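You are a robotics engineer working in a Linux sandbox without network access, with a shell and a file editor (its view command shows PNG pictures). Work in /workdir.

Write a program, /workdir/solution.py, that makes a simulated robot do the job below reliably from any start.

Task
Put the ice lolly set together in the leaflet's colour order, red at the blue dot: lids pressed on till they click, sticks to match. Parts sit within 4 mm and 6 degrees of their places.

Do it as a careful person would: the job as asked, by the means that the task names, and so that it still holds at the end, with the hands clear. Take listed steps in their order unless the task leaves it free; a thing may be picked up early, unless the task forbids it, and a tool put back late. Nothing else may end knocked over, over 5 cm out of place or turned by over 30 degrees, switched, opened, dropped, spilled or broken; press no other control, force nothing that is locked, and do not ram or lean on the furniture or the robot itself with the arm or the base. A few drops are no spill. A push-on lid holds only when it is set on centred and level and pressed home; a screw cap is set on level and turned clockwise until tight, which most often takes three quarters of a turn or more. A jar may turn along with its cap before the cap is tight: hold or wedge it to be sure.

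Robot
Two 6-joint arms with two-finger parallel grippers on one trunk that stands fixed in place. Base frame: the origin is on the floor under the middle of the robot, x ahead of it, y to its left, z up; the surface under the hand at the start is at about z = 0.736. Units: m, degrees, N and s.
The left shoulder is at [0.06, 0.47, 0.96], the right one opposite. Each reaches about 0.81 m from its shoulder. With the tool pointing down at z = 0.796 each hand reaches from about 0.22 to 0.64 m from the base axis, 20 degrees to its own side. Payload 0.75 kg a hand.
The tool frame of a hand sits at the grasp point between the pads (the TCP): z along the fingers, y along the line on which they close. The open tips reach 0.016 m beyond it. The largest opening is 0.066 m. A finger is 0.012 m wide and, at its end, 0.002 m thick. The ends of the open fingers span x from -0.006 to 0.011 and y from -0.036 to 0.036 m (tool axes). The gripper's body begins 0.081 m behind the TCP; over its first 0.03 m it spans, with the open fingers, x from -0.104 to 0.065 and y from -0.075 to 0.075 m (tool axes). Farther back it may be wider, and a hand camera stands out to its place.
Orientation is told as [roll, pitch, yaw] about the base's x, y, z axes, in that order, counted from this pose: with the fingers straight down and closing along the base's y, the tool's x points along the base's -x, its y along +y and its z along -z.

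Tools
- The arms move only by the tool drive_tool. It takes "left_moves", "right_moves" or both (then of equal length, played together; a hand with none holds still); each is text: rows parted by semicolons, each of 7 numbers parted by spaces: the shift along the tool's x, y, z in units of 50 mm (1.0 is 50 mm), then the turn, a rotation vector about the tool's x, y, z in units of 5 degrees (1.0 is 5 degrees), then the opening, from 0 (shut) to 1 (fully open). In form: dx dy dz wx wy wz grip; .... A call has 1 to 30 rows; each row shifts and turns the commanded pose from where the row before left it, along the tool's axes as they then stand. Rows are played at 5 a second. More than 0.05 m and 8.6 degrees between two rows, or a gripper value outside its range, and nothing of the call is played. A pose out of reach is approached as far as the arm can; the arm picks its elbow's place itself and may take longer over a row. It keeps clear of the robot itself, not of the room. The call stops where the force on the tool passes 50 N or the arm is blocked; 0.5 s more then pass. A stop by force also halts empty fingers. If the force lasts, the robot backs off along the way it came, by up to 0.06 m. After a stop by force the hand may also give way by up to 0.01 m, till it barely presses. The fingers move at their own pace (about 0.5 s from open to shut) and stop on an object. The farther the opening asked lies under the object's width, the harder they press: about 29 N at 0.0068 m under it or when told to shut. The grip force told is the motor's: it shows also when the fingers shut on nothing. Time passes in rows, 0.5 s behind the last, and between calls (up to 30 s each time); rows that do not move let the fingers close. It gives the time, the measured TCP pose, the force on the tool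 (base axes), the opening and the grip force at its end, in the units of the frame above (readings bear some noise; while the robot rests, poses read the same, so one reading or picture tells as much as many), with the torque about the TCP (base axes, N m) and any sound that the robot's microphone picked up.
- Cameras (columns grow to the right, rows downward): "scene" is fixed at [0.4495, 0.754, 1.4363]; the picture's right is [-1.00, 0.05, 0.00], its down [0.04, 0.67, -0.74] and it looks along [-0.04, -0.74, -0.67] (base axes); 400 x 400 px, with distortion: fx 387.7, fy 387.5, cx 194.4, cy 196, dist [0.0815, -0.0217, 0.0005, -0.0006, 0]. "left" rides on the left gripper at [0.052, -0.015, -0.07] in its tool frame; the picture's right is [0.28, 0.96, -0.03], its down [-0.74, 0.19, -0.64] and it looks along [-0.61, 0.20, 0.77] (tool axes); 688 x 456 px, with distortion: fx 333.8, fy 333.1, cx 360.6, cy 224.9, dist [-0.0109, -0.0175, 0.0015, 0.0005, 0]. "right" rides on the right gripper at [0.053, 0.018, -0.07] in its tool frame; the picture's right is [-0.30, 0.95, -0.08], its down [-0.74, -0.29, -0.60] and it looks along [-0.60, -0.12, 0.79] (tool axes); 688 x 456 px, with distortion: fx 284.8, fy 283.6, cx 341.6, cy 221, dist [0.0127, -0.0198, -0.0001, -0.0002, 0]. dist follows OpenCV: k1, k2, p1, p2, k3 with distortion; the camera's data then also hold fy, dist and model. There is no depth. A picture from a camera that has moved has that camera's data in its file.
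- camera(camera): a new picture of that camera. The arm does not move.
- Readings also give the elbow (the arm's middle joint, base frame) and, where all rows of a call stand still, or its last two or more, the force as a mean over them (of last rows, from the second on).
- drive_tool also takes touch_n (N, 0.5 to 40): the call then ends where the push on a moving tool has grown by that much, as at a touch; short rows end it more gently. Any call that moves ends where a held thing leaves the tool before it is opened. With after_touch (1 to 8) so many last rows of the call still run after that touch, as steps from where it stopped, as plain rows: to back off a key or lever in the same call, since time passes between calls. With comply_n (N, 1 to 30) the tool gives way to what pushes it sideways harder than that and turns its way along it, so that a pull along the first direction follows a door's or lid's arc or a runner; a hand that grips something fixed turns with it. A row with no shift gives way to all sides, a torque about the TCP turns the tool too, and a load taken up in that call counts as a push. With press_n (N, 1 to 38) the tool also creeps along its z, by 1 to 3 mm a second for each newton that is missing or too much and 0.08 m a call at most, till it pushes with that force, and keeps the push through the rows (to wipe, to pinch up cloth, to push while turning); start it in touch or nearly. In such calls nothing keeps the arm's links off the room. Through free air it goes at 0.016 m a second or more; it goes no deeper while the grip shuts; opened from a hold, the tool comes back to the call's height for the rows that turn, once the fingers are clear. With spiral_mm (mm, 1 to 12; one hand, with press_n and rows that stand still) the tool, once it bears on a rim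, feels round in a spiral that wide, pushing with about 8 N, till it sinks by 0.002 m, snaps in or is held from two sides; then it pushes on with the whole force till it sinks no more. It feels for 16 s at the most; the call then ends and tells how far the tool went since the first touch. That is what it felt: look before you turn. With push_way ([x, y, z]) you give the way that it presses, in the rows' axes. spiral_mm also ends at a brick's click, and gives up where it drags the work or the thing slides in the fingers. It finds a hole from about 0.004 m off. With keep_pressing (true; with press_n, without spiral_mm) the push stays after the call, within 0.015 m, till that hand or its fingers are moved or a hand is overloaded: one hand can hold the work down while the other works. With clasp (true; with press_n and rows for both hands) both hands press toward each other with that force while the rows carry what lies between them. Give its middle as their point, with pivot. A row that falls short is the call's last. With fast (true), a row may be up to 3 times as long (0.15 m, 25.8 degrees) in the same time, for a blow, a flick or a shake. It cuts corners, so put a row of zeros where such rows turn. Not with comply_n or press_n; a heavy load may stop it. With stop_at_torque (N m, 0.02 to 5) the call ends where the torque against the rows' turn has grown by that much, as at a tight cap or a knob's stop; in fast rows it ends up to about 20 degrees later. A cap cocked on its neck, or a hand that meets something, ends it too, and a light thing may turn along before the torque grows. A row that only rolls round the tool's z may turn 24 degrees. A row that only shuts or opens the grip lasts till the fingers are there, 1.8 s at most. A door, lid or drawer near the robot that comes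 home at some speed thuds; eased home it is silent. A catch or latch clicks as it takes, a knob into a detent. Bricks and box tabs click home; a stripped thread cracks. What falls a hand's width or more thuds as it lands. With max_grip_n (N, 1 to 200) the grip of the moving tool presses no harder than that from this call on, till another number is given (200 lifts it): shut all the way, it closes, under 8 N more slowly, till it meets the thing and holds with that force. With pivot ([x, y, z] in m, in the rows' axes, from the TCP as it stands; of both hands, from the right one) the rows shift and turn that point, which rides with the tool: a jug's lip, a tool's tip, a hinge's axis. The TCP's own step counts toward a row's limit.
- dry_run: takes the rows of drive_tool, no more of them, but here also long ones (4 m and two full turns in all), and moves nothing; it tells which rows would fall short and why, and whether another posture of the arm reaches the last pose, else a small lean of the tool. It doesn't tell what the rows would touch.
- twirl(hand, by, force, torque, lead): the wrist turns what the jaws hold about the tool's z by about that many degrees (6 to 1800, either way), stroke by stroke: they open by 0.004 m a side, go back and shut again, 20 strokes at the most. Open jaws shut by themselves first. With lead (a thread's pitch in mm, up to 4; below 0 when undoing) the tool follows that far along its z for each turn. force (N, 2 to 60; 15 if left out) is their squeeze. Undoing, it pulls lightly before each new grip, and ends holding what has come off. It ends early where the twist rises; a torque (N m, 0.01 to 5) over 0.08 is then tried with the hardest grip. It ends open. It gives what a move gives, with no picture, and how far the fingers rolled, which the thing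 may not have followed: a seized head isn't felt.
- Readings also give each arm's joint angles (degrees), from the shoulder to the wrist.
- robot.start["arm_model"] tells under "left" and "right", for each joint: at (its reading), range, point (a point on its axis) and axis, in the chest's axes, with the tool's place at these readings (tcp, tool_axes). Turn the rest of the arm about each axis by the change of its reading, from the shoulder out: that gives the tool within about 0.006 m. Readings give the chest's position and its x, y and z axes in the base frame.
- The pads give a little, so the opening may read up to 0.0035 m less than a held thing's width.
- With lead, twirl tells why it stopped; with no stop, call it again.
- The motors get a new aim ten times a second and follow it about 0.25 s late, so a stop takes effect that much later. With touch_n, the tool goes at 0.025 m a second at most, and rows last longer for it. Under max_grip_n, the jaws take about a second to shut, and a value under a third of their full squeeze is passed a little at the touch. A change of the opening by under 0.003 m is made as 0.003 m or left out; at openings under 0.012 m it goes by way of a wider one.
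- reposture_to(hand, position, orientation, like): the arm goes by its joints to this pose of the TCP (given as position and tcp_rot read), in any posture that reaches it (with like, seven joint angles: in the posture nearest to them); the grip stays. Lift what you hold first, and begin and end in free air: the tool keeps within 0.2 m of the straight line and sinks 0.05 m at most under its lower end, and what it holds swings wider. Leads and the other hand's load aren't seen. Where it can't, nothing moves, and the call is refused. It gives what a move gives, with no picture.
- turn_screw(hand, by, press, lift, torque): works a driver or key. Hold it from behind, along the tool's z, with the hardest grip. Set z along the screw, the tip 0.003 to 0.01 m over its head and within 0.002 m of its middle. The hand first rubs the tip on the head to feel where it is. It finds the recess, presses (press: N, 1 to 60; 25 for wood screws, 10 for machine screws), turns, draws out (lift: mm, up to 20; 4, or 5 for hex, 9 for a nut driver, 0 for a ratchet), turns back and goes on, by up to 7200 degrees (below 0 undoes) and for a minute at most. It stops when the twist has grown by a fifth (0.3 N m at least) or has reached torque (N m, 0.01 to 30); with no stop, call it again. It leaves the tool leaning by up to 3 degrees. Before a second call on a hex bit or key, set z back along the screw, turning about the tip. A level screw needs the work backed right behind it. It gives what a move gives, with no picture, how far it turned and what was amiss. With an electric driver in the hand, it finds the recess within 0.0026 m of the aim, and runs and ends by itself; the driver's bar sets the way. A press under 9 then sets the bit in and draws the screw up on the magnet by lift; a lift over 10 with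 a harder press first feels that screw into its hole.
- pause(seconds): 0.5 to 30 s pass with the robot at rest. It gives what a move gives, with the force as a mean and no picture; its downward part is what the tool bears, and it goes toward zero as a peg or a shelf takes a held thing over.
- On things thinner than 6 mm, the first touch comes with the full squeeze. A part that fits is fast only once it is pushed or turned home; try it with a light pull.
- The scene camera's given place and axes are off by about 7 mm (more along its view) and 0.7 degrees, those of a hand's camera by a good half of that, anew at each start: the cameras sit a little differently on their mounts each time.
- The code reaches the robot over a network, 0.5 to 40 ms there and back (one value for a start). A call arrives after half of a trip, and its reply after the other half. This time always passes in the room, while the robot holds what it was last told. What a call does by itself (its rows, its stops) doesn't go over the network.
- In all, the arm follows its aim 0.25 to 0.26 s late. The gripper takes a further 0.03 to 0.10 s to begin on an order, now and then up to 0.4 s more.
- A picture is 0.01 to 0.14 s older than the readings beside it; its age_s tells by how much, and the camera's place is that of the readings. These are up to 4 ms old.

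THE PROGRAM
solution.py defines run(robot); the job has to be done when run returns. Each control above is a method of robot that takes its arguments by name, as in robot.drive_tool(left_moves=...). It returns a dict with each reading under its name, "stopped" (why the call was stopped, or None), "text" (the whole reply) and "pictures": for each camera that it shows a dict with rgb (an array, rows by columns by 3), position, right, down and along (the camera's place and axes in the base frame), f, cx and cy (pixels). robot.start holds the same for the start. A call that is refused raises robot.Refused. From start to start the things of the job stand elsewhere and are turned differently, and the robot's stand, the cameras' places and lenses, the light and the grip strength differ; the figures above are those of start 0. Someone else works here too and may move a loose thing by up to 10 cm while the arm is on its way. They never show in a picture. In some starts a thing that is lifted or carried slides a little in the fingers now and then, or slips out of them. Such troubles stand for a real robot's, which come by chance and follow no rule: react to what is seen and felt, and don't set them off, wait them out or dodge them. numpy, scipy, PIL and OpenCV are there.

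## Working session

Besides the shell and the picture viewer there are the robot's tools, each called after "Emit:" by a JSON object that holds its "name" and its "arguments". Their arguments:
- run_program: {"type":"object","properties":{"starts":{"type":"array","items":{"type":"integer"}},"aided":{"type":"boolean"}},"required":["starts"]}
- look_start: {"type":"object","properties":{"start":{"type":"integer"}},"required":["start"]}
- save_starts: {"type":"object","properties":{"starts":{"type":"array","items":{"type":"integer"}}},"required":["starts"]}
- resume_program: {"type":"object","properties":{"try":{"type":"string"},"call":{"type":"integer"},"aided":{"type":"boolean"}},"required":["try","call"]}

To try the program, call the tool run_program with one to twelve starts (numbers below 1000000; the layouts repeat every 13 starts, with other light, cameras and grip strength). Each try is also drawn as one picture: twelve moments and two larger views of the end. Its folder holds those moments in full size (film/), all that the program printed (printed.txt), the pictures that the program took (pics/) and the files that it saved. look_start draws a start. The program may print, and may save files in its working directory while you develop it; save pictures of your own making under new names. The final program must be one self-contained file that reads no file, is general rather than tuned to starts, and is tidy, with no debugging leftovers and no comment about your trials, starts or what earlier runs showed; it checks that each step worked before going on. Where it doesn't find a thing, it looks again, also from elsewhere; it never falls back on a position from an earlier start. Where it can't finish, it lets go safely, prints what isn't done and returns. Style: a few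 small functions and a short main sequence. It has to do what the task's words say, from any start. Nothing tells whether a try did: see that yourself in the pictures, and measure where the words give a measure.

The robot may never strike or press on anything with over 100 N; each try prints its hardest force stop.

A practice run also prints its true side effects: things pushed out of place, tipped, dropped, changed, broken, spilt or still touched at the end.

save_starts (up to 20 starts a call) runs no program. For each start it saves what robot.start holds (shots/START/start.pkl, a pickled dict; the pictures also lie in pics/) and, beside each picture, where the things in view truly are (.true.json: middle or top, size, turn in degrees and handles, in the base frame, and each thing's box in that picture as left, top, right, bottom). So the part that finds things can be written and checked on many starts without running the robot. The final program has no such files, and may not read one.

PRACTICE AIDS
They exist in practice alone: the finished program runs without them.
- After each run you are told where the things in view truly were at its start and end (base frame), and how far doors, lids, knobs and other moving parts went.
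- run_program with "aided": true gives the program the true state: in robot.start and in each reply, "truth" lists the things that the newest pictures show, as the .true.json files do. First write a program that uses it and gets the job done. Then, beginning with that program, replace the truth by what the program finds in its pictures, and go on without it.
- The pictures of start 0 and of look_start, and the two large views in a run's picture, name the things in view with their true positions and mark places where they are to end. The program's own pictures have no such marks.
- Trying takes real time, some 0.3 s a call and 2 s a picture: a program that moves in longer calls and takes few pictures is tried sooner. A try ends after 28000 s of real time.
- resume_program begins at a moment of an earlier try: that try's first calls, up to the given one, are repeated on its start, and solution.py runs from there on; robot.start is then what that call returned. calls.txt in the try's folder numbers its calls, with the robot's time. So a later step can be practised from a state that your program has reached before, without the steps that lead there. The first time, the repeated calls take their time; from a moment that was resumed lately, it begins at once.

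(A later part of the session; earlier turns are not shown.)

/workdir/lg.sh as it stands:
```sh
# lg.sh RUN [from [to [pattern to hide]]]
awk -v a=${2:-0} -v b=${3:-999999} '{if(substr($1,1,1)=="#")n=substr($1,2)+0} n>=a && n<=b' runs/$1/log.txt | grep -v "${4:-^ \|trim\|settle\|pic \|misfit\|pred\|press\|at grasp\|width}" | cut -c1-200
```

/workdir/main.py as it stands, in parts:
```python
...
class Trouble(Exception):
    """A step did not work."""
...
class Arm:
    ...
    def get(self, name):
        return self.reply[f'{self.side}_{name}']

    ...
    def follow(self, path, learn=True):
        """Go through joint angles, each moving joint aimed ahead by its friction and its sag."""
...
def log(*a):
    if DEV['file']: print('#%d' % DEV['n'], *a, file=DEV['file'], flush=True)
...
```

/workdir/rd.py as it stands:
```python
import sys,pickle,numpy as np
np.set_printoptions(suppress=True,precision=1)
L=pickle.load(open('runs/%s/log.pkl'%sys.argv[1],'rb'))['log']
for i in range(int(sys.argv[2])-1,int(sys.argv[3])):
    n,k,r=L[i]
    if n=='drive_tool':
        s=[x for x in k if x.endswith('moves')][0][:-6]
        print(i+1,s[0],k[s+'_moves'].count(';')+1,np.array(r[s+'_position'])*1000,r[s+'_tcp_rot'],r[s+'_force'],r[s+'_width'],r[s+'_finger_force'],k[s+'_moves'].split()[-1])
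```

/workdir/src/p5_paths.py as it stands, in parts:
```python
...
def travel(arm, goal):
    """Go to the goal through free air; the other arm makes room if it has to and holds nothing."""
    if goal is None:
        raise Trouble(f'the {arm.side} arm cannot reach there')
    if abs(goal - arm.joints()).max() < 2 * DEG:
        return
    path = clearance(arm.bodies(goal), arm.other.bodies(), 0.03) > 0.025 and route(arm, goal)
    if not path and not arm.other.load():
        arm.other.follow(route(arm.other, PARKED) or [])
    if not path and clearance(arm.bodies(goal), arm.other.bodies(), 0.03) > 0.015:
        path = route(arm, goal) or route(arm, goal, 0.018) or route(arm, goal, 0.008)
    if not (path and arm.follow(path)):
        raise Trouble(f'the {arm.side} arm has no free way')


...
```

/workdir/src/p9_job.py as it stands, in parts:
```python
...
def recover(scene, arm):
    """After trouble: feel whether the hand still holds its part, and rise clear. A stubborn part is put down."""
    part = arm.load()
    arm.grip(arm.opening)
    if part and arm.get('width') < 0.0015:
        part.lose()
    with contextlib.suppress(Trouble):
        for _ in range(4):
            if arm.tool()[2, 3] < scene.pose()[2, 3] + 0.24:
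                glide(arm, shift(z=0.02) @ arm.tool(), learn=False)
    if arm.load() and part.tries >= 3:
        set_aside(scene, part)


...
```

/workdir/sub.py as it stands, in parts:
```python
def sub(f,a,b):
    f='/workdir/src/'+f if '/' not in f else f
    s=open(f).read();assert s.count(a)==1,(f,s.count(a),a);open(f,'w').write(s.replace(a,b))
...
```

Emit:
{"name": "run_program", "arguments": {"starts": [185,188,189,191,194,198,201,202,204,207,212,218]}}

```text
start 185: the program ran to its end; ended at 919 s after 780 calls; force stops 0; side effects: none; picture: runs/022_start185/film.png
truly, at the start (base frame, m): lolly stand middle [0.339, -0.087, 0.771], turned 86.0 degrees; lolly mould middle [0.5, 0.235, 0.787], turned 114.0 degrees; red lolly stick middle [0.576, 0.025, 0.806], turned -105.0 degrees; lolly mould middle [0.457, 0.305, 0.787], turned -40.0 degrees; yellow lolly stick middle [0.553, -0.069, 0.806], turned -105.0 degrees; lolly mould middle [0.661, 0.168, 0.787], turned -165.0 degrees; green lolly stick middle [0.591, 0.07, 0.806], turned -105.0 degrees; lolly mould middle [0.688, 0.291, 0.787], turned 35.0 degrees; blue lolly stick middle [0.566, -0.023, 0.806], turned -105.0 degrees; red drip lid middle [0.605, -0.257, 0.755], turned 154.0 degrees; yellow drip lid middle [0.429, -0.375, 0.755], turned -103.0 degrees; green drip lid middle [0.527, -0.295, 0.755], turned -168.0 degrees; blue drip lid middle [0.477, -0.202, 0.755], turned -110.0 degrees; stick holder middle [0.571, 0.001, 0.765], turned -105.0 degrees
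truly, at the end (base frame, m): lolly stand middle [0.342, -0.091, 0.771], turned 86.0 degrees; lolly mould middle [0.35, 0.011, 0.792], turned 86.0 degrees; red lolly stick middle [0.334, -0.192, 0.826], turned -96.0 degrees; lolly mould middle [0.345, -0.056, 0.792], turned -95.0 degrees; yellow lolly stick middle [0.338, -0.124, 0.826], turned -95.0 degrees; lolly mould middle [0.339, -0.124, 0.792], turned 86.0 degrees; green lolly stick middle [0.345, -0.057, 0.826], turned -94.0 degrees; lolly mould middle [0.334, -0.192, 0.792], turned -95.0 degrees; blue lolly stick middle [0.35, 0.01, 0.826], turned -93.0 degrees; red drip lid middle [0.334, -0.192, 0.836], turned -96.0 degrees; yellow drip lid middle [0.339, -0.124, 0.836], turned -95.0 degrees; green drip lid middle [0.345, -0.056, 0.836], turned -94.0 degrees; blue drip lid middle [0.35, 0.011, 0.836], turned -93.0 degrees
The lolly set is put together.

start 188: the program ran to its end; ended at 1203 s after 889 calls; force stops 0; side effects: none; picture: runs/022_start188/film.png
truly, at the start (base frame, m): lolly stand middle [0.3, 0.089, 0.763], turned -82.0 degrees; lolly mould middle [0.429, 0.297, 0.78], turned -76.0 degrees; red lolly stick middle [0.523, -0.005, 0.798], turned 125.0 degrees; lolly mould middle [0.6, 0.452, 0.78], turned -81.0 degrees; yellow lolly stick middle [0.55, -0.044, 0.798], turned -55.0 degrees; lolly mould middle [0.452, 0.38, 0.78], turned -114.0 degrees; green lolly stick middle [0.47, 0.072, 0.798], turned -55.0 degrees; lolly mould middle [0.547, 0.213, 0.78], turned 115.0 degrees; blue lolly stick middle [0.494, 0.032, 0.798], turned 125.0 degrees; red drip lid middle [0.538, -0.154, 0.748], turned 25.0 degrees; yellow drip lid middle [0.678, -0.196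, 0.748], turned -34.0 degrees; green drip lid middle [0.565, -0.277, 0.748], turned -59.0 degrees; blue drip lid middle [0.468, -0.225, 0.748], turned 96.0 degrees; stick holder middle [0.509, 0.013, 0.758], turned -55.0 degrees; leaflet middle [0.76, 0.162, 0.877], turned -88.0 degrees
truly, at the end (base frame, m): lolly stand middle [0.292, 0.079, 0.763], turned -83.0 degrees; lolly mould middle [0.304, -0.019, 0.784], turned -83.0 degrees; red lolly stick middle [0.279, 0.177, 0.817], turned 97.0 degrees; lolly mould middle [0.279, 0.177, 0.784], turned -83.0 degrees; yellow lolly stick middle [0.287, 0.112, 0.817], turned -82.0 degrees; lolly mould middle [0.288, 0.112, 0.784], turned -83.0 degrees; green lolly stick middle [0.295, 0.047, 0.817], turned -79.0 degrees; lolly mould middle [0.295, 0.047, 0.784], turned 97.0 degrees; blue lolly stick middle [0.304, -0.019, 0.817], turned 100.0 degrees; red drip lid middle [0.279, 0.177, 0.827], turned 98.0 degrees; yellow drip lid middle [0.288, 0.112, 0.827], turned 98.0 degrees; green drip lid middle [0.295, 0.047, 0.827], turned 99.0 degrees; blue drip lid middle [0.304, -0.019, 0.827], turned 99.0 degrees
The lolly set is put together.

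start 189: the program ran to its end; ended at 799 s after 615 calls; force stops 0; side effects: none; picture: runs/022_start189/film.png
truly, at the start (base frame, m): lolly stand middle [0.422, 0.107, 0.76], turned -39.0 degrees; lolly mould middle [0.39, 0.314, 0.777], turned 13.0 degrees; red lolly stick middle [0.612, 0.064, 0.795], turned 100.0 degrees; lolly mould middle [0.4, 0.44, 0.777], turned -168.0 degrees; yellow lolly stick middle [0.592, 0.158, 0.795], turned 100.0 degrees; lolly mould middle [0.521, 0.294, 0.777], turned -61.0 degrees; green lolly stick middle [0.583, 0.205, 0.795], turned -78.0 degrees; lolly mould middle [0.558, 0.518, 0.777], turned -139.0 degrees; blue lolly stick middle [0.603, 0.111, 0.795], turned -80.0 degrees; red drip lid middle [0.481, -0.234, 0.744], turned -80.0 degrees; yellow drip lid middle [0.539, -0.103, 0.744], turned -6.0 degrees; green drip lid middle [0.399, -0.066, 0.744], turned -113.0 degrees; blue drip lid middle [0.588, -0.226, 0.744], turned 59.0 degrees; stick holder middle [0.597, 0.135, 0.754], turned -80.0 degrees; leaflet middle [0.771, 0.111, 0.868], turned -86.0 degrees
truly, at the end (base frame, m): lolly stand middle [0.416, 0.108, 0.76], turned -40.0 degrees; lolly mould middle [0.39, 0.13, 0.781], turned -40.0 degrees; red lolly stick middle [0.339, 0.174, 0.815], turned 141.0 degrees; lolly mould middle [0.441, 0.087, 0.781], turned 140.0 degrees; yellow lolly stick middle [0.39, 0.13, 0.815], turned 141.0 degrees; lolly mould middle [0.339, 0.173, 0.781], turned -40.0 degrees; green lolly stick middle [0.441, 0.087, 0.815], turned -39.0 degrees; lolly mould middle [0.494, 0.044, 0.781], turned 140.0 degrees; blue lolly stick middle [0.494, 0.045, 0.815], turned -39.0 degrees; red drip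 lid middle [0.339, 0.173, 0.825], turned -40.0 degrees; yellow drip lid middle [0.39, 0.13, 0.825], turned -39.0 degrees; green drip lid middle [0.441, 0.087, 0.825], turned -40.0 degrees; blue drip lid middle [0.494, 0.044, 0.825], turned 141.0 degrees
The lolly set is put together.

start 191: the program ran to its end; ended at 1081 s after 862 calls; force stops 0; side effects: none; picture: runs/022_start191/film.png
truly, at the start (base frame, m): lolly stand middle [0.44, 0.054, 0.769], turned 92.0 degrees; lolly mould middle [0.372, 0.316, 0.787], turned -179.0 degrees; red lolly stick middle [0.569, 0.046, 0.807], turned -100.0 degrees; lolly mould middle [0.336, 0.173, 0.787], turned -57.0 degrees; yellow lolly stick middle [0.551, -0.054, 0.807], turned -100.0 degrees; lolly mould middle [0.505, 0.263, 0.787], turned 132.0 degrees; green lolly stick middle [0.581, 0.096, 0.807], turned -100.0 degrees; lolly mould middle [0.527, 0.16, 0.787], turned -24.0 degrees; blue lolly stick middle [0.563, -0.005, 0.807], turned -100.0 degrees; red drip lid middle [0.372, -0.176, 0.752], turned 164.0 degrees; yellow drip lid middle [0.57, -0.146, 0.752], turned 88.0 degrees; green drip lid middle [0.568, -0.348, 0.752], turned 159.0 degrees; blue drip lid middle [0.467, -0.14, 0.752], turned 164.0 degrees; stick holder middle [0.566, 0.021, 0.763], turned -100.0 degrees
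truly, at the end (base frame, m): lolly stand middle [0.431, 0.057, 0.769], turned 93.0 degrees; lolly mould middle [0.426, 0.164, 0.792], turned 93.0 degrees; red lolly stick middle [0.436, -0.051, 0.828], turned -86.0 degrees; lolly mould middle [0.433, 0.022, 0.792], turned -87.0 degrees; yellow lolly stick middle [0.433, 0.022, 0.828], turned -87.0 degrees; lolly mould middle [0.43, 0.093, 0.792], turned 93.0 degrees; green lolly stick middle [0.43, 0.092, 0.828], turned -88.0 degrees; lolly mould middle [0.436, -0.051, 0.792], turned -87.0 degrees; blue lolly stick middle [0.426, 0.164, 0.828], turned -88.0 degrees; red drip lid middle [0.436, -0.051, 0.839], turned -86.0 degrees; yellow drip lid middle [0.433, 0.022, 0.839], turned 93.0 degrees; green drip lid middle [0.43, 0.093, 0.839], turned -88.0 degrees; blue drip lid middle [0.426, 0.164, 0.839], turned 93.0 degrees
blue lid: the blue lid does not go in
The lolly set is put together.

start 194: the program ran to its end; ended at 970 s after 877 calls; force stops 0; side effects: none; picture: runs/022_start194/film.png
truly, at the start (base frame, m): lolly stand middle [0.371, 0.028, 0.762], turned -13.0 degrees; lolly mould middle [0.612, 0.436, 0.779], turned 60.0 degrees; red lolly stick middle [0.573, 0.093, 0.798], turned 91.0 degrees; lolly mould middle [0.439, 0.215, 0.779], turned 13.0 degrees; yellow lolly stick middle [0.573, 0.044, 0.798], turned -89.0 degrees; lolly mould middle [0.491, 0.188, 0.779], turned -99.0 degrees; green lolly stick middle [0.571, 0.193, 0.798], turned -89.0 degrees; lolly mould middle [0.507, 0.332, 0.779], turned -150.0 degrees; blue lolly stick middle [0.569, 0.143, 0.798], turned 91.0 degrees; red drip lid middle [0.535, -0.14, 0.745], turned 174.0 degrees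; yellow drip lid middle [0.555, -0.074, 0.745], turned 169.0 degrees; green drip lid middle [0.5, -0.236, 0.745], turned 67.0 degrees; blue drip lid middle [0.394, -0.202, 0.745], turned -171.0 degrees; stick holder middle [0.571, 0.118, 0.756], turned -89.0 degrees; leaflet middle [0.783, 0.044, 0.871], turned -102.0 degrees
truly, at the end (base frame, m): lolly stand middle [0.351, 0.023, 0.762], turned -15.0 degrees; lolly mould middle [0.317, 0.031, 0.784], turned -15.0 degrees; red lolly stick middle [0.251, 0.05, 0.818], turned -15.0 degrees; lolly mould middle [0.384, 0.014, 0.784], turned -15.0 degrees; yellow lolly stick middle [0.317, 0.031, 0.818], turned 162.0 degrees; lolly mould middle [0.251, 0.05, 0.784], turned -15.0 degrees; green lolly stick middle [0.384, 0.014, 0.818], turned 167.0 degrees; lolly mould middle [0.453, -0.005, 0.784], turned 165.0 degrees; blue lolly stick middle [0.453, -0.005, 0.818], turned 166.0 degrees; red drip lid middle [0.251, 0.05, 0.829], turned 164.0 degrees; yellow drip lid middle [0.317, 0.031, 0.829], turned 164.0 degrees; green drip lid middle [0.384, 0.014, 0.829], turned -14.0 degrees; blue drip lid middle [0.453, -0.005, 0.829], turned 166.0 degrees
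The lolly set is put together.

start 198: the program ran to its end; ended at 896 s after 688 calls; force stops 0; side effects: none; picture: runs/022_start198/film.png
truly, at the start (base frame, m): lolly stand middle [0.339, -0.087, 0.771], turned 86.0 degrees; lolly mould middle [0.5, 0.235, 0.787], turned 114.0 degrees; red lolly stick middle [0.576, 0.025, 0.806], turned -105.0 degrees; lolly mould middle [0.457, 0.305, 0.787], turned -40.0 degrees; yellow lolly stick middle [0.553, -0.069, 0.806], turned -105.0 degrees; lolly mould middle [0.661, 0.168, 0.787], turned -165.0 degrees; green lolly stick middle [0.591, 0.07, 0.806], turned -105.0 degrees; lolly mould middle [0.688, 0.291, 0.787], turned 35.0 degrees; blue lolly stick middle [0.566, -0.023, 0.806], turned -105.0 degrees; red drip lid middle [0.605, -0.257, 0.755], turned 154.0 degrees; yellow drip lid middle [0.429, -0.375, 0.755], turned -103.0 degrees; green drip lid middle [0.527, -0.295, 0.755], turned -168.0 degrees; blue drip lid middle [0.477, -0.202, 0.755], turned -110.0 degrees; stick holder middle [0.571, 0.001, 0.765], turned -105.0 degrees
truly, at the end (base frame, m): lolly stand middle [0.338, -0.097, 0.771], turned 86.0 degrees; lolly mould middle [0.345, 0.004, 0.792], turned 86.0 degrees; red lolly stick middle [0.331, -0.198, 0.826], turned -92.0 degrees; lolly mould middle [0.341, -0.063, 0.792], turned -94.0 degrees; yellow lolly stick middle [0.336, -0.131, 0.826], turned -93.0 degrees; lolly mould middle [0.336, -0.131, 0.792], turned 86.0 degrees; green lolly stick middle [0.341, -0.063, 0.826], turned -94.0 degrees; lolly mould middle [0.331, -0.198, 0.792], turned -93.0 degrees; blue lolly stick middle [0.344, 0.003, 0.826], turned -93.0 degrees; red drip lid middle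 [0.331, -0.198, 0.836], turned -92.0 degrees; yellow drip lid middle [0.336, -0.131, 0.836], turned -93.0 degrees; green drip lid middle [0.341, -0.063, 0.836], turned -94.0 degrees; blue drip lid middle [0.345, 0.004, 0.836], turned -93.0 degrees
The lolly set is put together.

start 201: the program ran to its end; ended at 1225 s after 1193 calls; force stops 0; side effects: none; picture: runs/022_start201/film.png
truly, at the start (base frame, m): lolly stand middle [0.3, 0.089, 0.763], turned -82.0 degrees; lolly mould middle [0.43, 0.296, 0.78], turned -76.0 degrees; red lolly stick middle [0.523, -0.005, 0.798], turned 125.0 degrees; lolly mould middle [0.6, 0.452, 0.78], turned -81.0 degrees; yellow lolly stick middle [0.55, -0.044, 0.798], turned -55.0 degrees; lolly mould middle [0.452, 0.38, 0.78], turned -114.0 degrees; green lolly stick middle [0.47, 0.072, 0.798], turned -55.0 degrees; lolly mould middle [0.547, 0.213, 0.78], turned 115.0 degrees; blue lolly stick middle [0.494, 0.032, 0.798], turned 125.0 degrees; red drip lid middle [0.538, -0.154, 0.748], turned 25.0 degrees; yellow drip lid middle [0.678, -0.196, 0.748], turned -34.0 degrees; green drip lid middle [0.564, -0.277, 0.748], turned -59.0 degrees; blue drip lid middle [0.468, -0.226, 0.748], turned 95.0 degrees; stick holder middle [0.509, 0.013, 0.758], turned -55.0 degrees
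truly, at the end (base frame, m): lolly stand middle [0.294, 0.083, 0.763], turned -81.0 degrees; lolly mould middle [0.3, 0.05, 0.784], turned -81.0 degrees; red lolly stick middle [0.278, 0.18, 0.817], turned 99.0 degrees; lolly mould middle [0.289, 0.115, 0.784], turned -81.0 degrees; yellow lolly stick middle [0.289, 0.115, 0.817], turned -82.0 degrees; lolly mould middle [0.278, 0.18, 0.784], turned 99.0 degrees; green lolly stick middle [0.3, 0.05, 0.817], turned -80.0 degrees; lolly mould middle [0.31, -0.015, 0.784], turned 99.0 degrees; blue lolly stick middle [0.31, -0.015, 0.817], turned 100.0 degrees; red drip lid middle [0.278, 0.18, 0.827], turned 100.0 degrees; yellow drip lid middle [0.289, 0.115, 0.827], turned 99.0 degrees; green drip lid middle [0.3, 0.05, 0.827], turned 100.0 degrees; blue drip lid middle [0.31, -0.015, 0.827], turned 101.0 degrees
The lolly set is put together.

start 202: the program ran to its end; ended at 955 s after 766 calls; force stops 0; side effects: none; picture: runs/022_start202/film.png
truly, at the start (base frame, m): lolly stand middle [0.422, 0.107, 0.76], turned -39.0 degrees; lolly mould middle [0.39, 0.314, 0.777], turned 13.0 degrees; red lolly stick middle [0.612, 0.064, 0.795], turned 100.0 degrees; lolly mould middle [0.4, 0.44, 0.777], turned -168.0 degrees; yellow lolly stick middle [0.592, 0.158, 0.795], turned 100.0 degrees; lolly mould middle [0.521, 0.294, 0.777], turned -61.0 degrees; green lolly stick middle [0.583, 0.205, 0.795], turned -78.0 degrees; lolly mould middle [0.558, 0.518, 0.777], turned -139.0 degrees; blue lolly stick middle [0.603, 0.111, 0.795], turned -80.0 degrees; red drip lid middle [0.481, -0.234, 0.744], turned -80.0 degrees; yellow drip lid middle [0.539, -0.103, 0.744], turned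 -6.0 degrees; green drip lid middle [0.399, -0.066, 0.744], turned -113.0 degrees; blue drip lid middle [0.588, -0.226, 0.744], turned 59.0 degrees; stick holder middle [0.597, 0.135, 0.754], turned -80.0 degrees
truly, at the end (base frame, m): lolly stand middle [0.414, 0.105, 0.76], turned -40.0 degrees; lolly mould middle [0.388, 0.126, 0.781], turned -40.0 degrees; lolly mould middle [0.44, 0.083, 0.781], turned 140.0 degrees; yellow lolly stick middle [0.387, 0.126, 0.815], turned -40.0 degrees; lolly mould middle [0.337, 0.17, 0.781], turned -40.0 degrees; green lolly stick middle [0.44, 0.083, 0.815], turned -39.0 degrees; lolly mould middle [0.492, 0.04, 0.781], turned 140.0 degrees; blue lolly stick middle [0.492, 0.041, 0.815], turned -39.0 degrees; red drip lid middle [0.337, 0.17, 0.825], turned -40.0 degrees; green drip lid middle [0.44, 0.083, 0.825], turned -40.0 degrees; blue drip lid middle [0.492, 0.04, 0.825], turned 141.0 degrees
The lolly set is put together.

start 204: the program ran to its end; ended at 927 s after 681 calls; force stops 0; side effects: none; picture: runs/022_start204/film.png
truly, at the start (base frame, m): lolly stand middle [0.44, 0.054, 0.769], turned 92.0 degrees; lolly mould middle [0.372, 0.316, 0.787], turned -179.0 degrees; red lolly stick middle [0.569, 0.046, 0.807], turned -100.0 degrees; lolly mould middle [0.336, 0.173, 0.787], turned -57.0 degrees; yellow lolly stick middle [0.551, -0.054, 0.807], turned -100.0 degrees; lolly mould middle [0.505, 0.263, 0.787], turned 132.0 degrees; green lolly stick middle [0.581, 0.096, 0.807], turned -100.0 degrees; lolly mould middle [0.527, 0.16, 0.787], turned -24.0 degrees; blue lolly stick middle [0.563, -0.005, 0.807], turned -100.0 degrees; red drip lid middle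 [0.372, -0.176, 0.752], turned 164.0 degrees; yellow drip lid middle [0.57, -0.146, 0.752], turned 88.0 degrees; green drip lid middle [0.568, -0.348, 0.752], turned 159.0 degrees; blue drip lid middle [0.467, -0.14, 0.752], turned 164.0 degrees; stick holder middle [0.566, 0.021, 0.763], turned -100.0 degrees
truly, at the end (base frame, m): lolly stand middle [0.432, 0.059, 0.769], turned 92.0 degrees; lolly mould middle [0.428, 0.166, 0.792], turned 92.0 degrees; red lolly stick middle [0.438, -0.049, 0.828], turned -88.0 degrees; lolly mould middle [0.434, 0.022, 0.792], turned -88.0 degrees; yellow lolly stick middle [0.434, 0.022, 0.828], turned -88.0 degrees; lolly mould middle [0.431, 0.095, 0.792], turned 92.0 degrees; green lolly stick middle [0.431, 0.095, 0.828], turned -87.0 degrees; lolly mould middle [0.438, -0.049, 0.792], turned -88.0 degrees; blue lolly stick middle [0.428, 0.166, 0.828], turned -88.0 degrees; red drip lid middle [0.438, -0.049, 0.839], turned -88.0 degrees; yellow drip lid middle [0.434, 0.022, 0.839], turned 92.0 degrees; green drip lid middle [0.431, 0.095, 0.839], turned -87.0 degrees; blue drip lid middle [0.428, 0.166, 0.839], turned 92.0 degrees
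blue lid: the right arm has no free way
The lolly set is put together.

start 207: the program ran to its end; ended at 866 s after 680 calls; force stops 0; side effects: none; picture: runs/022_start207/film.png
truly, at the start (base frame, m): lolly stand middle [0.371, 0.028, 0.762], turned -13.0 degrees; lolly mould middle [0.612, 0.436, 0.779], turned 60.0 degrees; red lolly stick middle [0.573, 0.093, 0.798], turned 91.0 degrees; lolly mould middle [0.439, 0.215, 0.779], turned 13.0 degrees; yellow lolly stick middle [0.573, 0.044, 0.798], turned -89.0 degrees; lolly mould middle [0.505, 0.2, 0.779], turned -94.0 degrees; green lolly stick middle [0.571, 0.193, 0.798], turned -89.0 degrees; lolly mould middle [0.507, 0.332, 0.779], turned -150.0 degrees; blue lolly stick middle [0.569, 0.143, 0.798], turned 91.0 degrees; red drip lid middle [0.535, -0.14, 0.745], turned 174.0 degrees; yellow drip lid middle [0.555, -0.074, 0.745], turned 169.0 degrees; green drip lid middle [0.5, -0.236, 0.745], turned 67.0 degrees; blue drip lid middle [0.394, -0.202, 0.745], turned -171.0 degrees; stick holder middle [0.571, 0.118, 0.756], turned -89.0 degrees
truly, at the end (base frame, m): lolly stand middle [0.367, 0.019, 0.762], turned -12.0 degrees; lolly mould middle [0.332, 0.027, 0.784], turned -12.0 degrees; red lolly stick middle [0.265, 0.04, 0.818], turned -13.0 degrees; lolly mould middle [0.401, 0.012, 0.784], turned -11.0 degrees; yellow lolly stick middle [0.332, 0.027, 0.818], turned 167.0 degrees; lolly mould middle [0.265, 0.04, 0.784], turned 168.0 degrees; green lolly stick middle [0.401, 0.012, 0.818], turned 168.0 degrees; lolly mould middle [0.469, -0.002, 0.784], turned 168.0 degrees; blue lolly stick middle [0.469, -0.002, 0.818], turned 168.0 degrees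; red drip lid middle [0.265, 0.04, 0.829], turned 167.0 degrees; yellow drip lid middle [0.332, 0.027, 0.829], turned 168.0 degrees; green drip lid middle [0.401, 0.012, 0.829], turned -12.0 degrees; blue drip lid middle [0.469, -0.002, 0.829], turned 168.0 degrees
The lolly set is put together.

start 212: the program ran to its end; ended at 1025 s after 939 calls; force stops 0; side effects: none; picture: runs/022_start212/film.png
truly, at the start (base frame, m): lolly stand middle [0.377, 0.065, 0.756], turned -89.0 degrees; lolly mould middle [0.662, 0.074, 0.773], turned -87.0 degrees; red lolly stick middle [0.542, 0.073, 0.793], turned 77.0 degrees; lolly mould middle [0.492, 0.346, 0.773], turned 164.0 degrees; yellow lolly stick middle [0.55, 0.019, 0.793], turned -99.0 degrees; lolly mould middle [0.628, 0.296, 0.773], turned -168.0 degrees; green lolly stick middle [0.575, 0.166, 0.793], turned -99.0 degrees; lolly mould middle [0.537, 0.26, 0.773], turned -157.0 degrees; blue lolly stick middle [0.564, 0.118, 0.793], turned 81.0 degrees; red drip lid middle [0.451, -0.197, 0.739], turned -111.0 degrees; yellow drip lid middle [0.569, -0.176, 0.739], turned 98.0 degrees; green drip lid middle [0.581, -0.295, 0.739], turned 41.0 degrees; blue drip lid middle [0.51, -0.092, 0.739], turned 111.0 degrees; stick holder middle [0.561, 0.093, 0.75], turned -99.0 degrees
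truly, at the end (base frame, m): lolly stand middle [0.374, 0.066, 0.756], turned -89.0 degrees; lolly mould middle [0.372, 0.17, 0.778], turned -89.0 degrees; red lolly stick middle [0.372, 0.169, 0.813], turned 91.0 degrees; lolly mould middle [0.375, 0.031, 0.778], turned 91.0 degrees; yellow lolly stick middle [0.373, 0.101, 0.813], turned -88.0 degrees; lolly mould middle [0.376, -0.038, 0.778], turned 91.0 degrees; green lolly stick middle [0.375, 0.031, 0.813], turned -88.0 degrees; lolly mould middle [0.373, 0.101, 0.778], turned 91.0 degrees; blue lolly stick middle [0.375, -0.038, 0.813], turned 93.0 degrees; red drip lid middle [0.372, 0.17, 0.823], turned -89.0 degrees; yellow drip lid middle [0.373, 0.101, 0.823], turned 92.0 degrees; green drip lid middle [0.375, 0.031, 0.823], turned 92.0 degrees; blue drip lid middle [0.376, -0.038, 0.823], turned 91.0 degrees
green lid: the green lid does not go in
The lolly set is put together.

start 218: the program ran to its end; ended at 930 s after 711 calls; force stops 0; side effects: none; picture: runs/022_start218/film.png
truly, at the start (base frame, m): lolly stand middle [0.393, -0.071, 0.768], turned -82.0 degrees; lolly mould middle [0.377, 0.194, 0.785], turned -65.0 degrees; red lolly stick middle [0.596, 0.039, 0.805], turned -93.0 degrees; lolly mould middle [0.42, 0.403, 0.785], turned 101.0 degrees; yellow lolly stick middle [0.59, -0.062, 0.805], turned -93.0 degrees; lolly mould middle [0.498, 0.167, 0.785], turned 27.0 degrees; green lolly stick middle [0.596, -0.012, 0.805], turned -93.0 degrees; lolly mould middle [0.502, 0.278, 0.785], turned 127.0 degrees; blue lolly stick middle [0.586, 0.088, 0.805], turned -91.0 degrees; red drip lid middle [0.352, -0.345, 0.751], turned -13.0 degrees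; yellow drip lid middle [0.593, -0.157, 0.751], turned -30.0 degrees; green drip lid middle [0.674, -0.287, 0.751], turned 53.0 degrees; blue drip lid middle [0.542, -0.297, 0.751], turned -163.0 degrees; stick holder middle [0.596, 0.014, 0.762], turned -93.0 degrees
truly, at the end (base frame, m): lolly stand middle [0.386, -0.078, 0.768], turned -82.0 degrees; lolly mould middle [0.381, -0.044, 0.79], turned -82.0 degrees; red lolly stick middle [0.37, 0.027, 0.825], turned -84.0 degrees; lolly mould middle [0.402, -0.184, 0.79], turned 98.0 degrees; yellow lolly stick middle [0.381, -0.044, 0.825], turned -81.0 degrees; lolly mould middle [0.391, -0.114, 0.79], turned -82.0 degrees; green lolly stick middle [0.391, -0.114, 0.825], turned -80.0 degrees; lolly mould middle [0.37, 0.027, 0.79], turned 98.0 degrees; blue lolly stick middle [0.402, -0.184, 0.825], turned -81.0 degrees; red drip lid middle [0.37, 0.027, 0.836], turned -82.0 degrees; yellow drip lid middle [0.381, -0.044, 0.836], turned -81.0 degrees; green drip lid middle [0.391, -0.114, 0.836], turned 99.0 degrees; blue drip lid middle [0.402, -0.184, 0.836], turned -81.0 degrees
green lid: the green lid is not where it was
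The lolly set is put together.
```

```bash
cd /workdir; cat > sm.sh <<'E'
for r in runs/$1_*; do echo "== $r snaps $(grep -c 'snap' $r/log.txt) pecks $(grep -c 'PECK' $r/log.txt) maxpeck $(grep PECK $r/log.txt | awk '{print $3}' | sort -n | tail -1) tamp $(grep -c TAMP $r/log.txt) moves $(grep -c MOVE $r/log.txt) $(grep -E "SEARCH|TROUBLE|gone|explore" $r/log.txt | sed 's/white //; s/explore True//; s/\(\.[0-9][0-9]\)[0-9]*/\1/' | tr '\n' ';')"; grep TEXT $r/log.txt | grep -v snap | cut -c1-200; done
E
sh sm.sh 022; python3 - <<'E'
import glob,cv2,os,numpy as np
f=sorted(glob.glob('runs/022_start202/pics/*.png'),key=lambda f:int(os.path.basename(f).split('_')[0]))[-6:];print(f)
im=[cv2.resize(cv2.imread(x)[::-1,::-1],(516,342)) for x in f]
cv2.imwrite('tmp/m.png',np.vstack([np.hstack(im[:3]),np.hstack(im[3:])]))
E
```

```text
== runs/022_start185 snaps 4 pecks 22 maxpeck 2 tamp 0 moves 12 #55  22 0.96;
== runs/022_start188 snaps 4 pecks 19 maxpeck 1 tamp 0 moves 15 #61  22 0.93;#116  44 0.93;
== runs/022_start189 snaps 4 pecks 15 maxpeck 0 tamp 0 moves 12 #58  22 0.96;
== runs/022_start191 snaps 4 pecks 24 maxpeck 7 tamp 0 moves 14 #59  22 1.01;#631 TROUBLE the blue lid does not go in;
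== runs/022_start194 snaps 4 pecks 34 maxpeck 5 tamp 0 moves 12 #60  22 0.99;
== runs/022_start198 snaps 4 pecks 16 maxpeck 2 tamp 0 moves 12 #64  22 0.97;
== runs/022_start201 snaps 4 pecks 40 maxpeck 7 tamp 0 moves 14 #59  22 0.93;
== runs/022_start202 snaps 4 pecks 18 maxpeck 1 tamp 0 moves 12 #60  22 0.97;
== runs/022_start204 snaps 4 pecks 18 maxpeck 1 tamp 0 moves 13 #61  22 1.02;#388 TROUBLE the right arm has no free way;#397 SEARCH blue lid 0.12;
#388   TEXT ['stopped in row 7 (right hand): the held thing left the tool; the commanded pose is now the measured one']
== runs/022_start207 snaps 4 pecks 20 maxpeck 2 tamp 0 moves 12 #60  22 0.99;
== runs/022_start212 snaps 4 pecks 31 maxpeck 7 tamp 0 moves 12 #59  22 0.99;#627 TROUBLE the green lid does not go in;
== runs/022_start218 snaps 4 pecks 17 maxpeck 1 tamp 0 moves 13 #61  22 1.02;#290 TROUBLE the green lid is not where it was;#298 SEARCH green lid 0.12;
['runs/022_start202/pics/797_left.png', 'runs/022_start202/pics/798_right.png', 'runs/022_start202/pics/802_left.png', 'runs/022_start202/pics/805_left.png', 'runs/022_start202/pics/811_right.png', 'runs/022_start202/pics/814_right.png']
```

View /workdir/tmp/m.png

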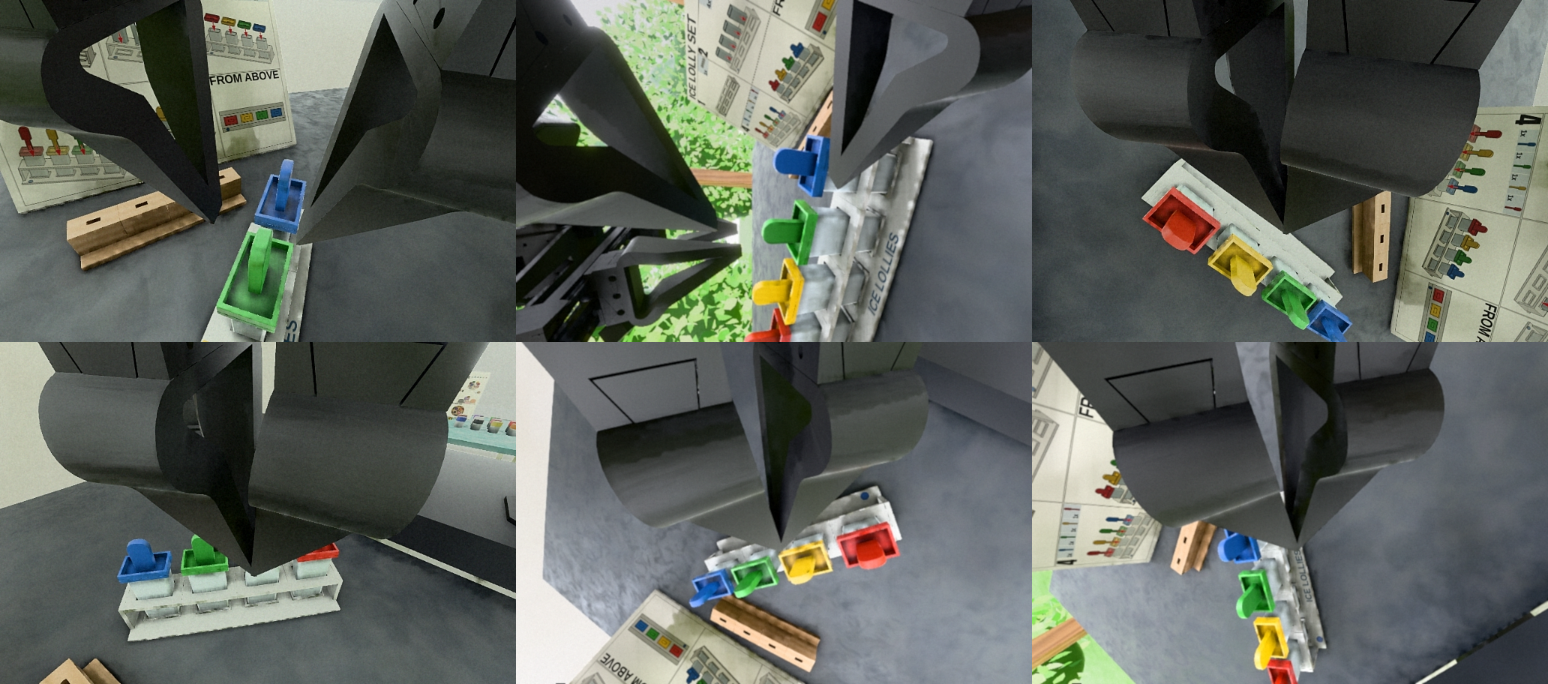

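```bash
cd /workdir && sh lg.sh 022_start204 370 420 'trim\|settle' | cut -c1-170; python3 rd.py 022_start204 384 391 | cut -c1-220; grep "found blue lid" runs/022_start204/log.txt; grep MOVE runs/022_start204/log.txt | tr '\n' ';'
```

```text
#370  press 16 [-0.9, -1.6, 14.6] [ 0.06  1.39  1.45 -0.51 -0.43  0.31] [0.4418, -0.0494, 0.8511]
#371  press 20 [-2.1, -1.6, 19.0] [-0.03  2.03  1.35 -0.38 -0.11  0.20] [0.4415, -0.0495, 0.8507]
#372   TEXT ['heard: snap']
#372  press 24 [-2.4, -2.9, 20.1] [ 0.00  2.52  1.53 -0.40  0.05  0.22] [0.442, -0.0497, 0.8502]
#377   pic 376 r stand:0.96/3/323 stand:0.96/0/321 mould:- mould:- lid:0.93/0/283 lid:0.93/0/283
#377   pic 377 l stand:0.92/0/136 stand:0.94/2/143 mould:- mould:- lid:0.95/8/277 lid:0.95/8/277
#377  JUDGE white mould [ 0.22 -1.88  0.17 -1.51  0.07 -0.74] True
#377  JUDGE red lid [ 0.03 -0.17 -0.06 -1.49  0.10  0.06] True
#377 CHECKPOINT cpu 56 [128.78 121.00] [578.64 256.00]
#377 MOVE blue lid rs+20 0
#380   pic 380 r lid:0.99/7/281 lid:0.99/2/282
#382   pic 382 r lid:0.97/1/306 lid:0.97/0/290
#383  at grasp [ 0.82 -0.53  0.55 -0.06  0.08 -0.12]
#384  width 0.0342 0.034842416447471755
#386   pic 386 r lid:0.96/0/207 lid:0.96/0/207
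#386  in hand [ 0.80 -0.05  0.26 -0.34  0.01 -0.04]
#388   TEXT ['stopped in row 7 (right hand): the held thing left the tool; the commanded pose is now the measured one']
#388 TROUBLE the right arm has no free way
#397 CHECKPOINT cpu 67 [131.31 124.00] [622.39 273.00]
#397 SEARCH blue lid 0.12
#414  found blue lid on table [318.81  10.29 752.35] [ 0.00 -0.00  1.00] 0.93
#414 MOVE blue lid ls+4 0
#417   pic 417 l lid:0.99/3/283 lid:0.99/0/284
#420   pic 420 l lid:0.99/0/287 lid:0.99/0/291
384 r 3 [ 471.2 -138.7  766.7] [-4.8, -22.3, 168.2] [2.4, -0.3, 6.7] 0.0342 33.3 0.00000
385 r 6 [ 470.7 -138.7  803.6] [-4.6, -22.6, 168.1] [0.9, 0.4, -3.0] 0.0342 32.5 0.00000
387 r 30 [323.6  12.1 983.4] [-5.3, -39.6, 76.8] [-0.1, 0.0, 0.8] 0.0342 32.9 0.00000
388 r 7 [311.3  -9.3 798.1] [0.9, -20.6, 73.1] [1.1, 1.8, 1.2] 0.0 24.7 0.00000
389 l 3 [420.5 112.2 923.1] [-67.3, 44.9, 17.3] [-1.2, -0.8, 0.0] 0.0524 0.0 0.79848
390 l 5 [420.7 113.  943.9] [-67.1, 45.1, 17.8] [0.8, 0.4, -1.8] 0.0524 0.1 0.79848
391 l 5 [420.9 113.3 966.5] [-66.8, 45.4, 18.5] [0.8, 0.4, -2.1] 0.0524 0.2 0.79848
#61  found blue lid on table [ 470.04 -138.60  751.80] [0.00 0.00 1.00] 0.96
#414  found blue lid on table [318.81  10.29 752.35] [ 0.00 -0.00  1.00] 0.93
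#61 MOVE white mould ls+28 0;#117 MOVE white mould ls+12 0;#154 MOVE white mould ls+4 0;#191 MOVE white mould ls+4 0;#231 MOVE green lid rs+36 0;#294 MOVE yellow lid rs+20 0;#336 MOVE red lid rs+4 0;#377 MOVE blue lid rs+20 0;#414 MOVE blue lid ls+4 0;#473 MOVE red stick le+44 0;#521 MOVE blue stick le+44 0;#563 MOVE yellow stick rs+28 0;#606 MOVE green stick le+28 0;
```

```bash
cd /workdir && for s in 191:631 212:627; do echo == $s; n=${s#*:}; sh lg.sh 022_start${s%:*} $((n-260)) $((n+70)) 'trim\|settle\|pic \|press\|width\|at grasp\|CHECK' | grep -B1 -E "PECK|MOVE|observer|TROUBLE|pre \[" | grep -v '^--' | awk '/PECK/{print last" "$2,$3,$4; next} /misfit/{last=$0; next} {print}' | cut -c1-120 | tail -32; done
```

```text
== 191:631
#423  pre [ 1.41 -0.77 -0.20 -0.25 -0.73  0.55]
#426  misfit [ 1.80 -1.92 -3.28 -0.74 -0.84  0.57] True PECK 0 -3.3
#438  JUDGE red lid [ 0.11 -0.08  0.15 -0.78 -0.36  0.79] True
#438 MOVE blue lid rs+20 0
#449  in hand [ 0.27  0.01 -0.74 -0.05  0.09 -0.35]
#457 MOVE blue lid ls+4 0
#472  in hand [ 0.72 -0.05  1.12  0.42  0.16  0.10]
#474  observer at 0.27, cos -0.20
#488  pre [-0.69 -0.34  2.06 -2.63  2.72 -4.10]
#491  misfit [ 0.21 -0.62  0.68 -2.39  2.31 -4.05] True PECK 0 0.7
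#513  pre [-0.09 -0.55  1.28  0.55  0.53  0.48]
#516  misfit [-0.73 -1.16  1.04  0.57  0.47  0.61] True PECK 1 1.0
#531  pre [-0.30 -0.68  1.30  0.15  0.02  0.06]
#534  misfit [-0.27 -0.72  1.18  0.24 -0.03  0.07] True PECK 2 1.2
#554  pre [-0.80 -0.71  1.54  0.62 -0.09  0.23]
#557  misfit [-2.40 -2.02  0.73  0.26  0.11  0.32] True PECK 3 0.7
#569  pre [ 0.56 -0.28  2.18  0.45  0.21  0.71]
#572  misfit [ 0.71 -0.05  0.80  0.75  0.05  0.72] True PECK 4 0.8
#587  pre [ 0.12  0.60  0.83  1.13 -0.03  1.14]
#590  misfit [-1.49 -0.60  0.48  0.76  0.17  0.87] True PECK 5 0.5
#602  pre [ 1.18 -0.71  1.68  0.86  0.48  1.31]
#605  misfit [ 1.76 -0.51  0.70  1.02  0.35  1.71] True PECK 6 0.7
#627  pre [ 0.85  1.27  1.26 -0.14 -0.37 -0.20]
#630  misfit [-0.08  0.16 -0.59 -0.37 -0.20 -0.24] True PECK 7 -0.6
#631 TROUBLE the blue lid does not go in
#642  observer at 0.27, cos -0.15
#656  pre [-0.11 -0.45  2.10  0.72 -0.18 -0.38]
#659  misfit [ 0.75  0.22 -0.02  0.96 -0.44 -0.41] True PECK 0 -0.0
#672  pre [0.00 0.22 0.36 0.72 0.12 0.34]
#675  misfit [-0.19  0.01 -4.53  0.92  0.01  0.37] True PECK 1 -4.5
#689  JUDGE blue lid [-0.08  0.02  0.00  0.53  0.63  0.13] True
#689 MOVE blue stick le+44 0
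== 212:627
#442  observer at 0.27, cos 0.12
#453  pre [ 0.24 -0.31  0.08 -1.00  0.01 -0.35]
#456  misfit [ 1.31 -0.28 -2.78 -0.99  0.08 -0.24] True PECK 0 -2.8
#464  JUDGE blue lid [-0.03  0.08 -0.02  0.53  0.07 -0.24] True
#464 MOVE green lid rs+4 0
#476  in hand [-1.61  0.11  0.00 -0.06  0.13 -0.16]
#480  observer at 0.27, cos -0.08
#494  pre [ 0.12 -0.38  1.31 -0.66  0.17  0.47]
#497  misfit [ 1.40 -0.83  0.98 -0.91 -0.17  0.56] True PECK 0 1.0
#508  pre [ 0.59 -0.46  2.71 -0.93  0.09  0.54]
#511  misfit [ 1.45 -1.14  0.79 -1.11 -0.14  0.58] True PECK 1 0.8
#531  pre [-1.53  0.06  0.20 -0.14  1.04 -0.14]
#534  misfit [-0.66 -0.71  0.22 -0.36  0.71 -0.08] True PECK 2 0.2
#549  pre [ 0.21 -0.58  1.25 -0.73  0.02  0.37]
#552  misfit [ 0.14 -0.27  0.71 -0.68 -0.01  0.35] True PECK 3 0.7
#562  pre [ 0.42  0.66  2.47 -0.17  0.89 -0.12]
#565  misfit [ 0.65  0.03  0.08 -0.08  0.63 -0.31] True PECK 4 0.1
#580  pre [-0.39 -1.46  0.01 -0.66  0.48 -0.67]
#583  misfit [-1.63 -1.46  0.38 -0.43  0.88 -0.77] True PECK 5 0.4
#599  pre [-0.96 -0.51 -0.63  0.03  0.34 -0.19]
#602  misfit [-2.10  0.11 -0.12  0.17  0.71 -0.27] True PECK 6 -0.1
#623  pre [-2.13  0.29  0.25  0.24  0.14 -0.46]
#626  misfit [-2.39 -0.30  2.28  0.44  0.04 -0.37] True PECK 7 2.3
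#627 TROUBLE the green lid does not go in
#639  observer at 0.27, cos 0.05
#653  pre [-0.21  0.13 -0.71  0.20  0.57  0.21]
#656  misfit [-0.44  0.43 -5.22  0.35  0.58  0.22] True PECK 0 -5.2
#663  JUDGE green lid [-0.23  0.11 -0.07  0.81  1.61  0.32] True
#663 MOVE yellow stick rs+44 0
#673  in hand [-0.46  0.29  0.83  0.16  0.10 -0.11]
#675  observer at 0.21, cos 0.05
#697  pre [ 0.39 -0.17  1.16  0.30  0.15 -1.08]
```

```bash
cd /workdir && cat > e1.py <<'E'
from sub import *
sub('p5_paths.py', """    if not (path and arm.follow(path)):
        raise Trouble(f'the {arm.side} arm has no free way')
""", """    if not path:
        raise Trouble(f'the {arm.side} arm has no free way')
    if not arm.follow(path):
        raise Trouble(f'the {arm.side} arm was stopped')
""")
sub('p9_job.py', """    if part and arm.get('width') < 0.0015:
""", """    if part and arm.get('width') < 0.0015:
        print(f'{part}: it has left the fingers')
""")
E
python3 e1.py; python3 build.py dev go; python3 lint.py; python3 -c "
for s in [221,222,223,225,226,229,232,235,236,239,244,245]: print(s,s%13,end='; ')"
```

```text
undefined {}
once ['run', '__str__']
lines 1658 long 0
221 0; 222 1; 223 2; 225 4; 226 5; 229 8; 232 11; 235 1; 236 2; 239 5; 244 10; 245 11; 
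```

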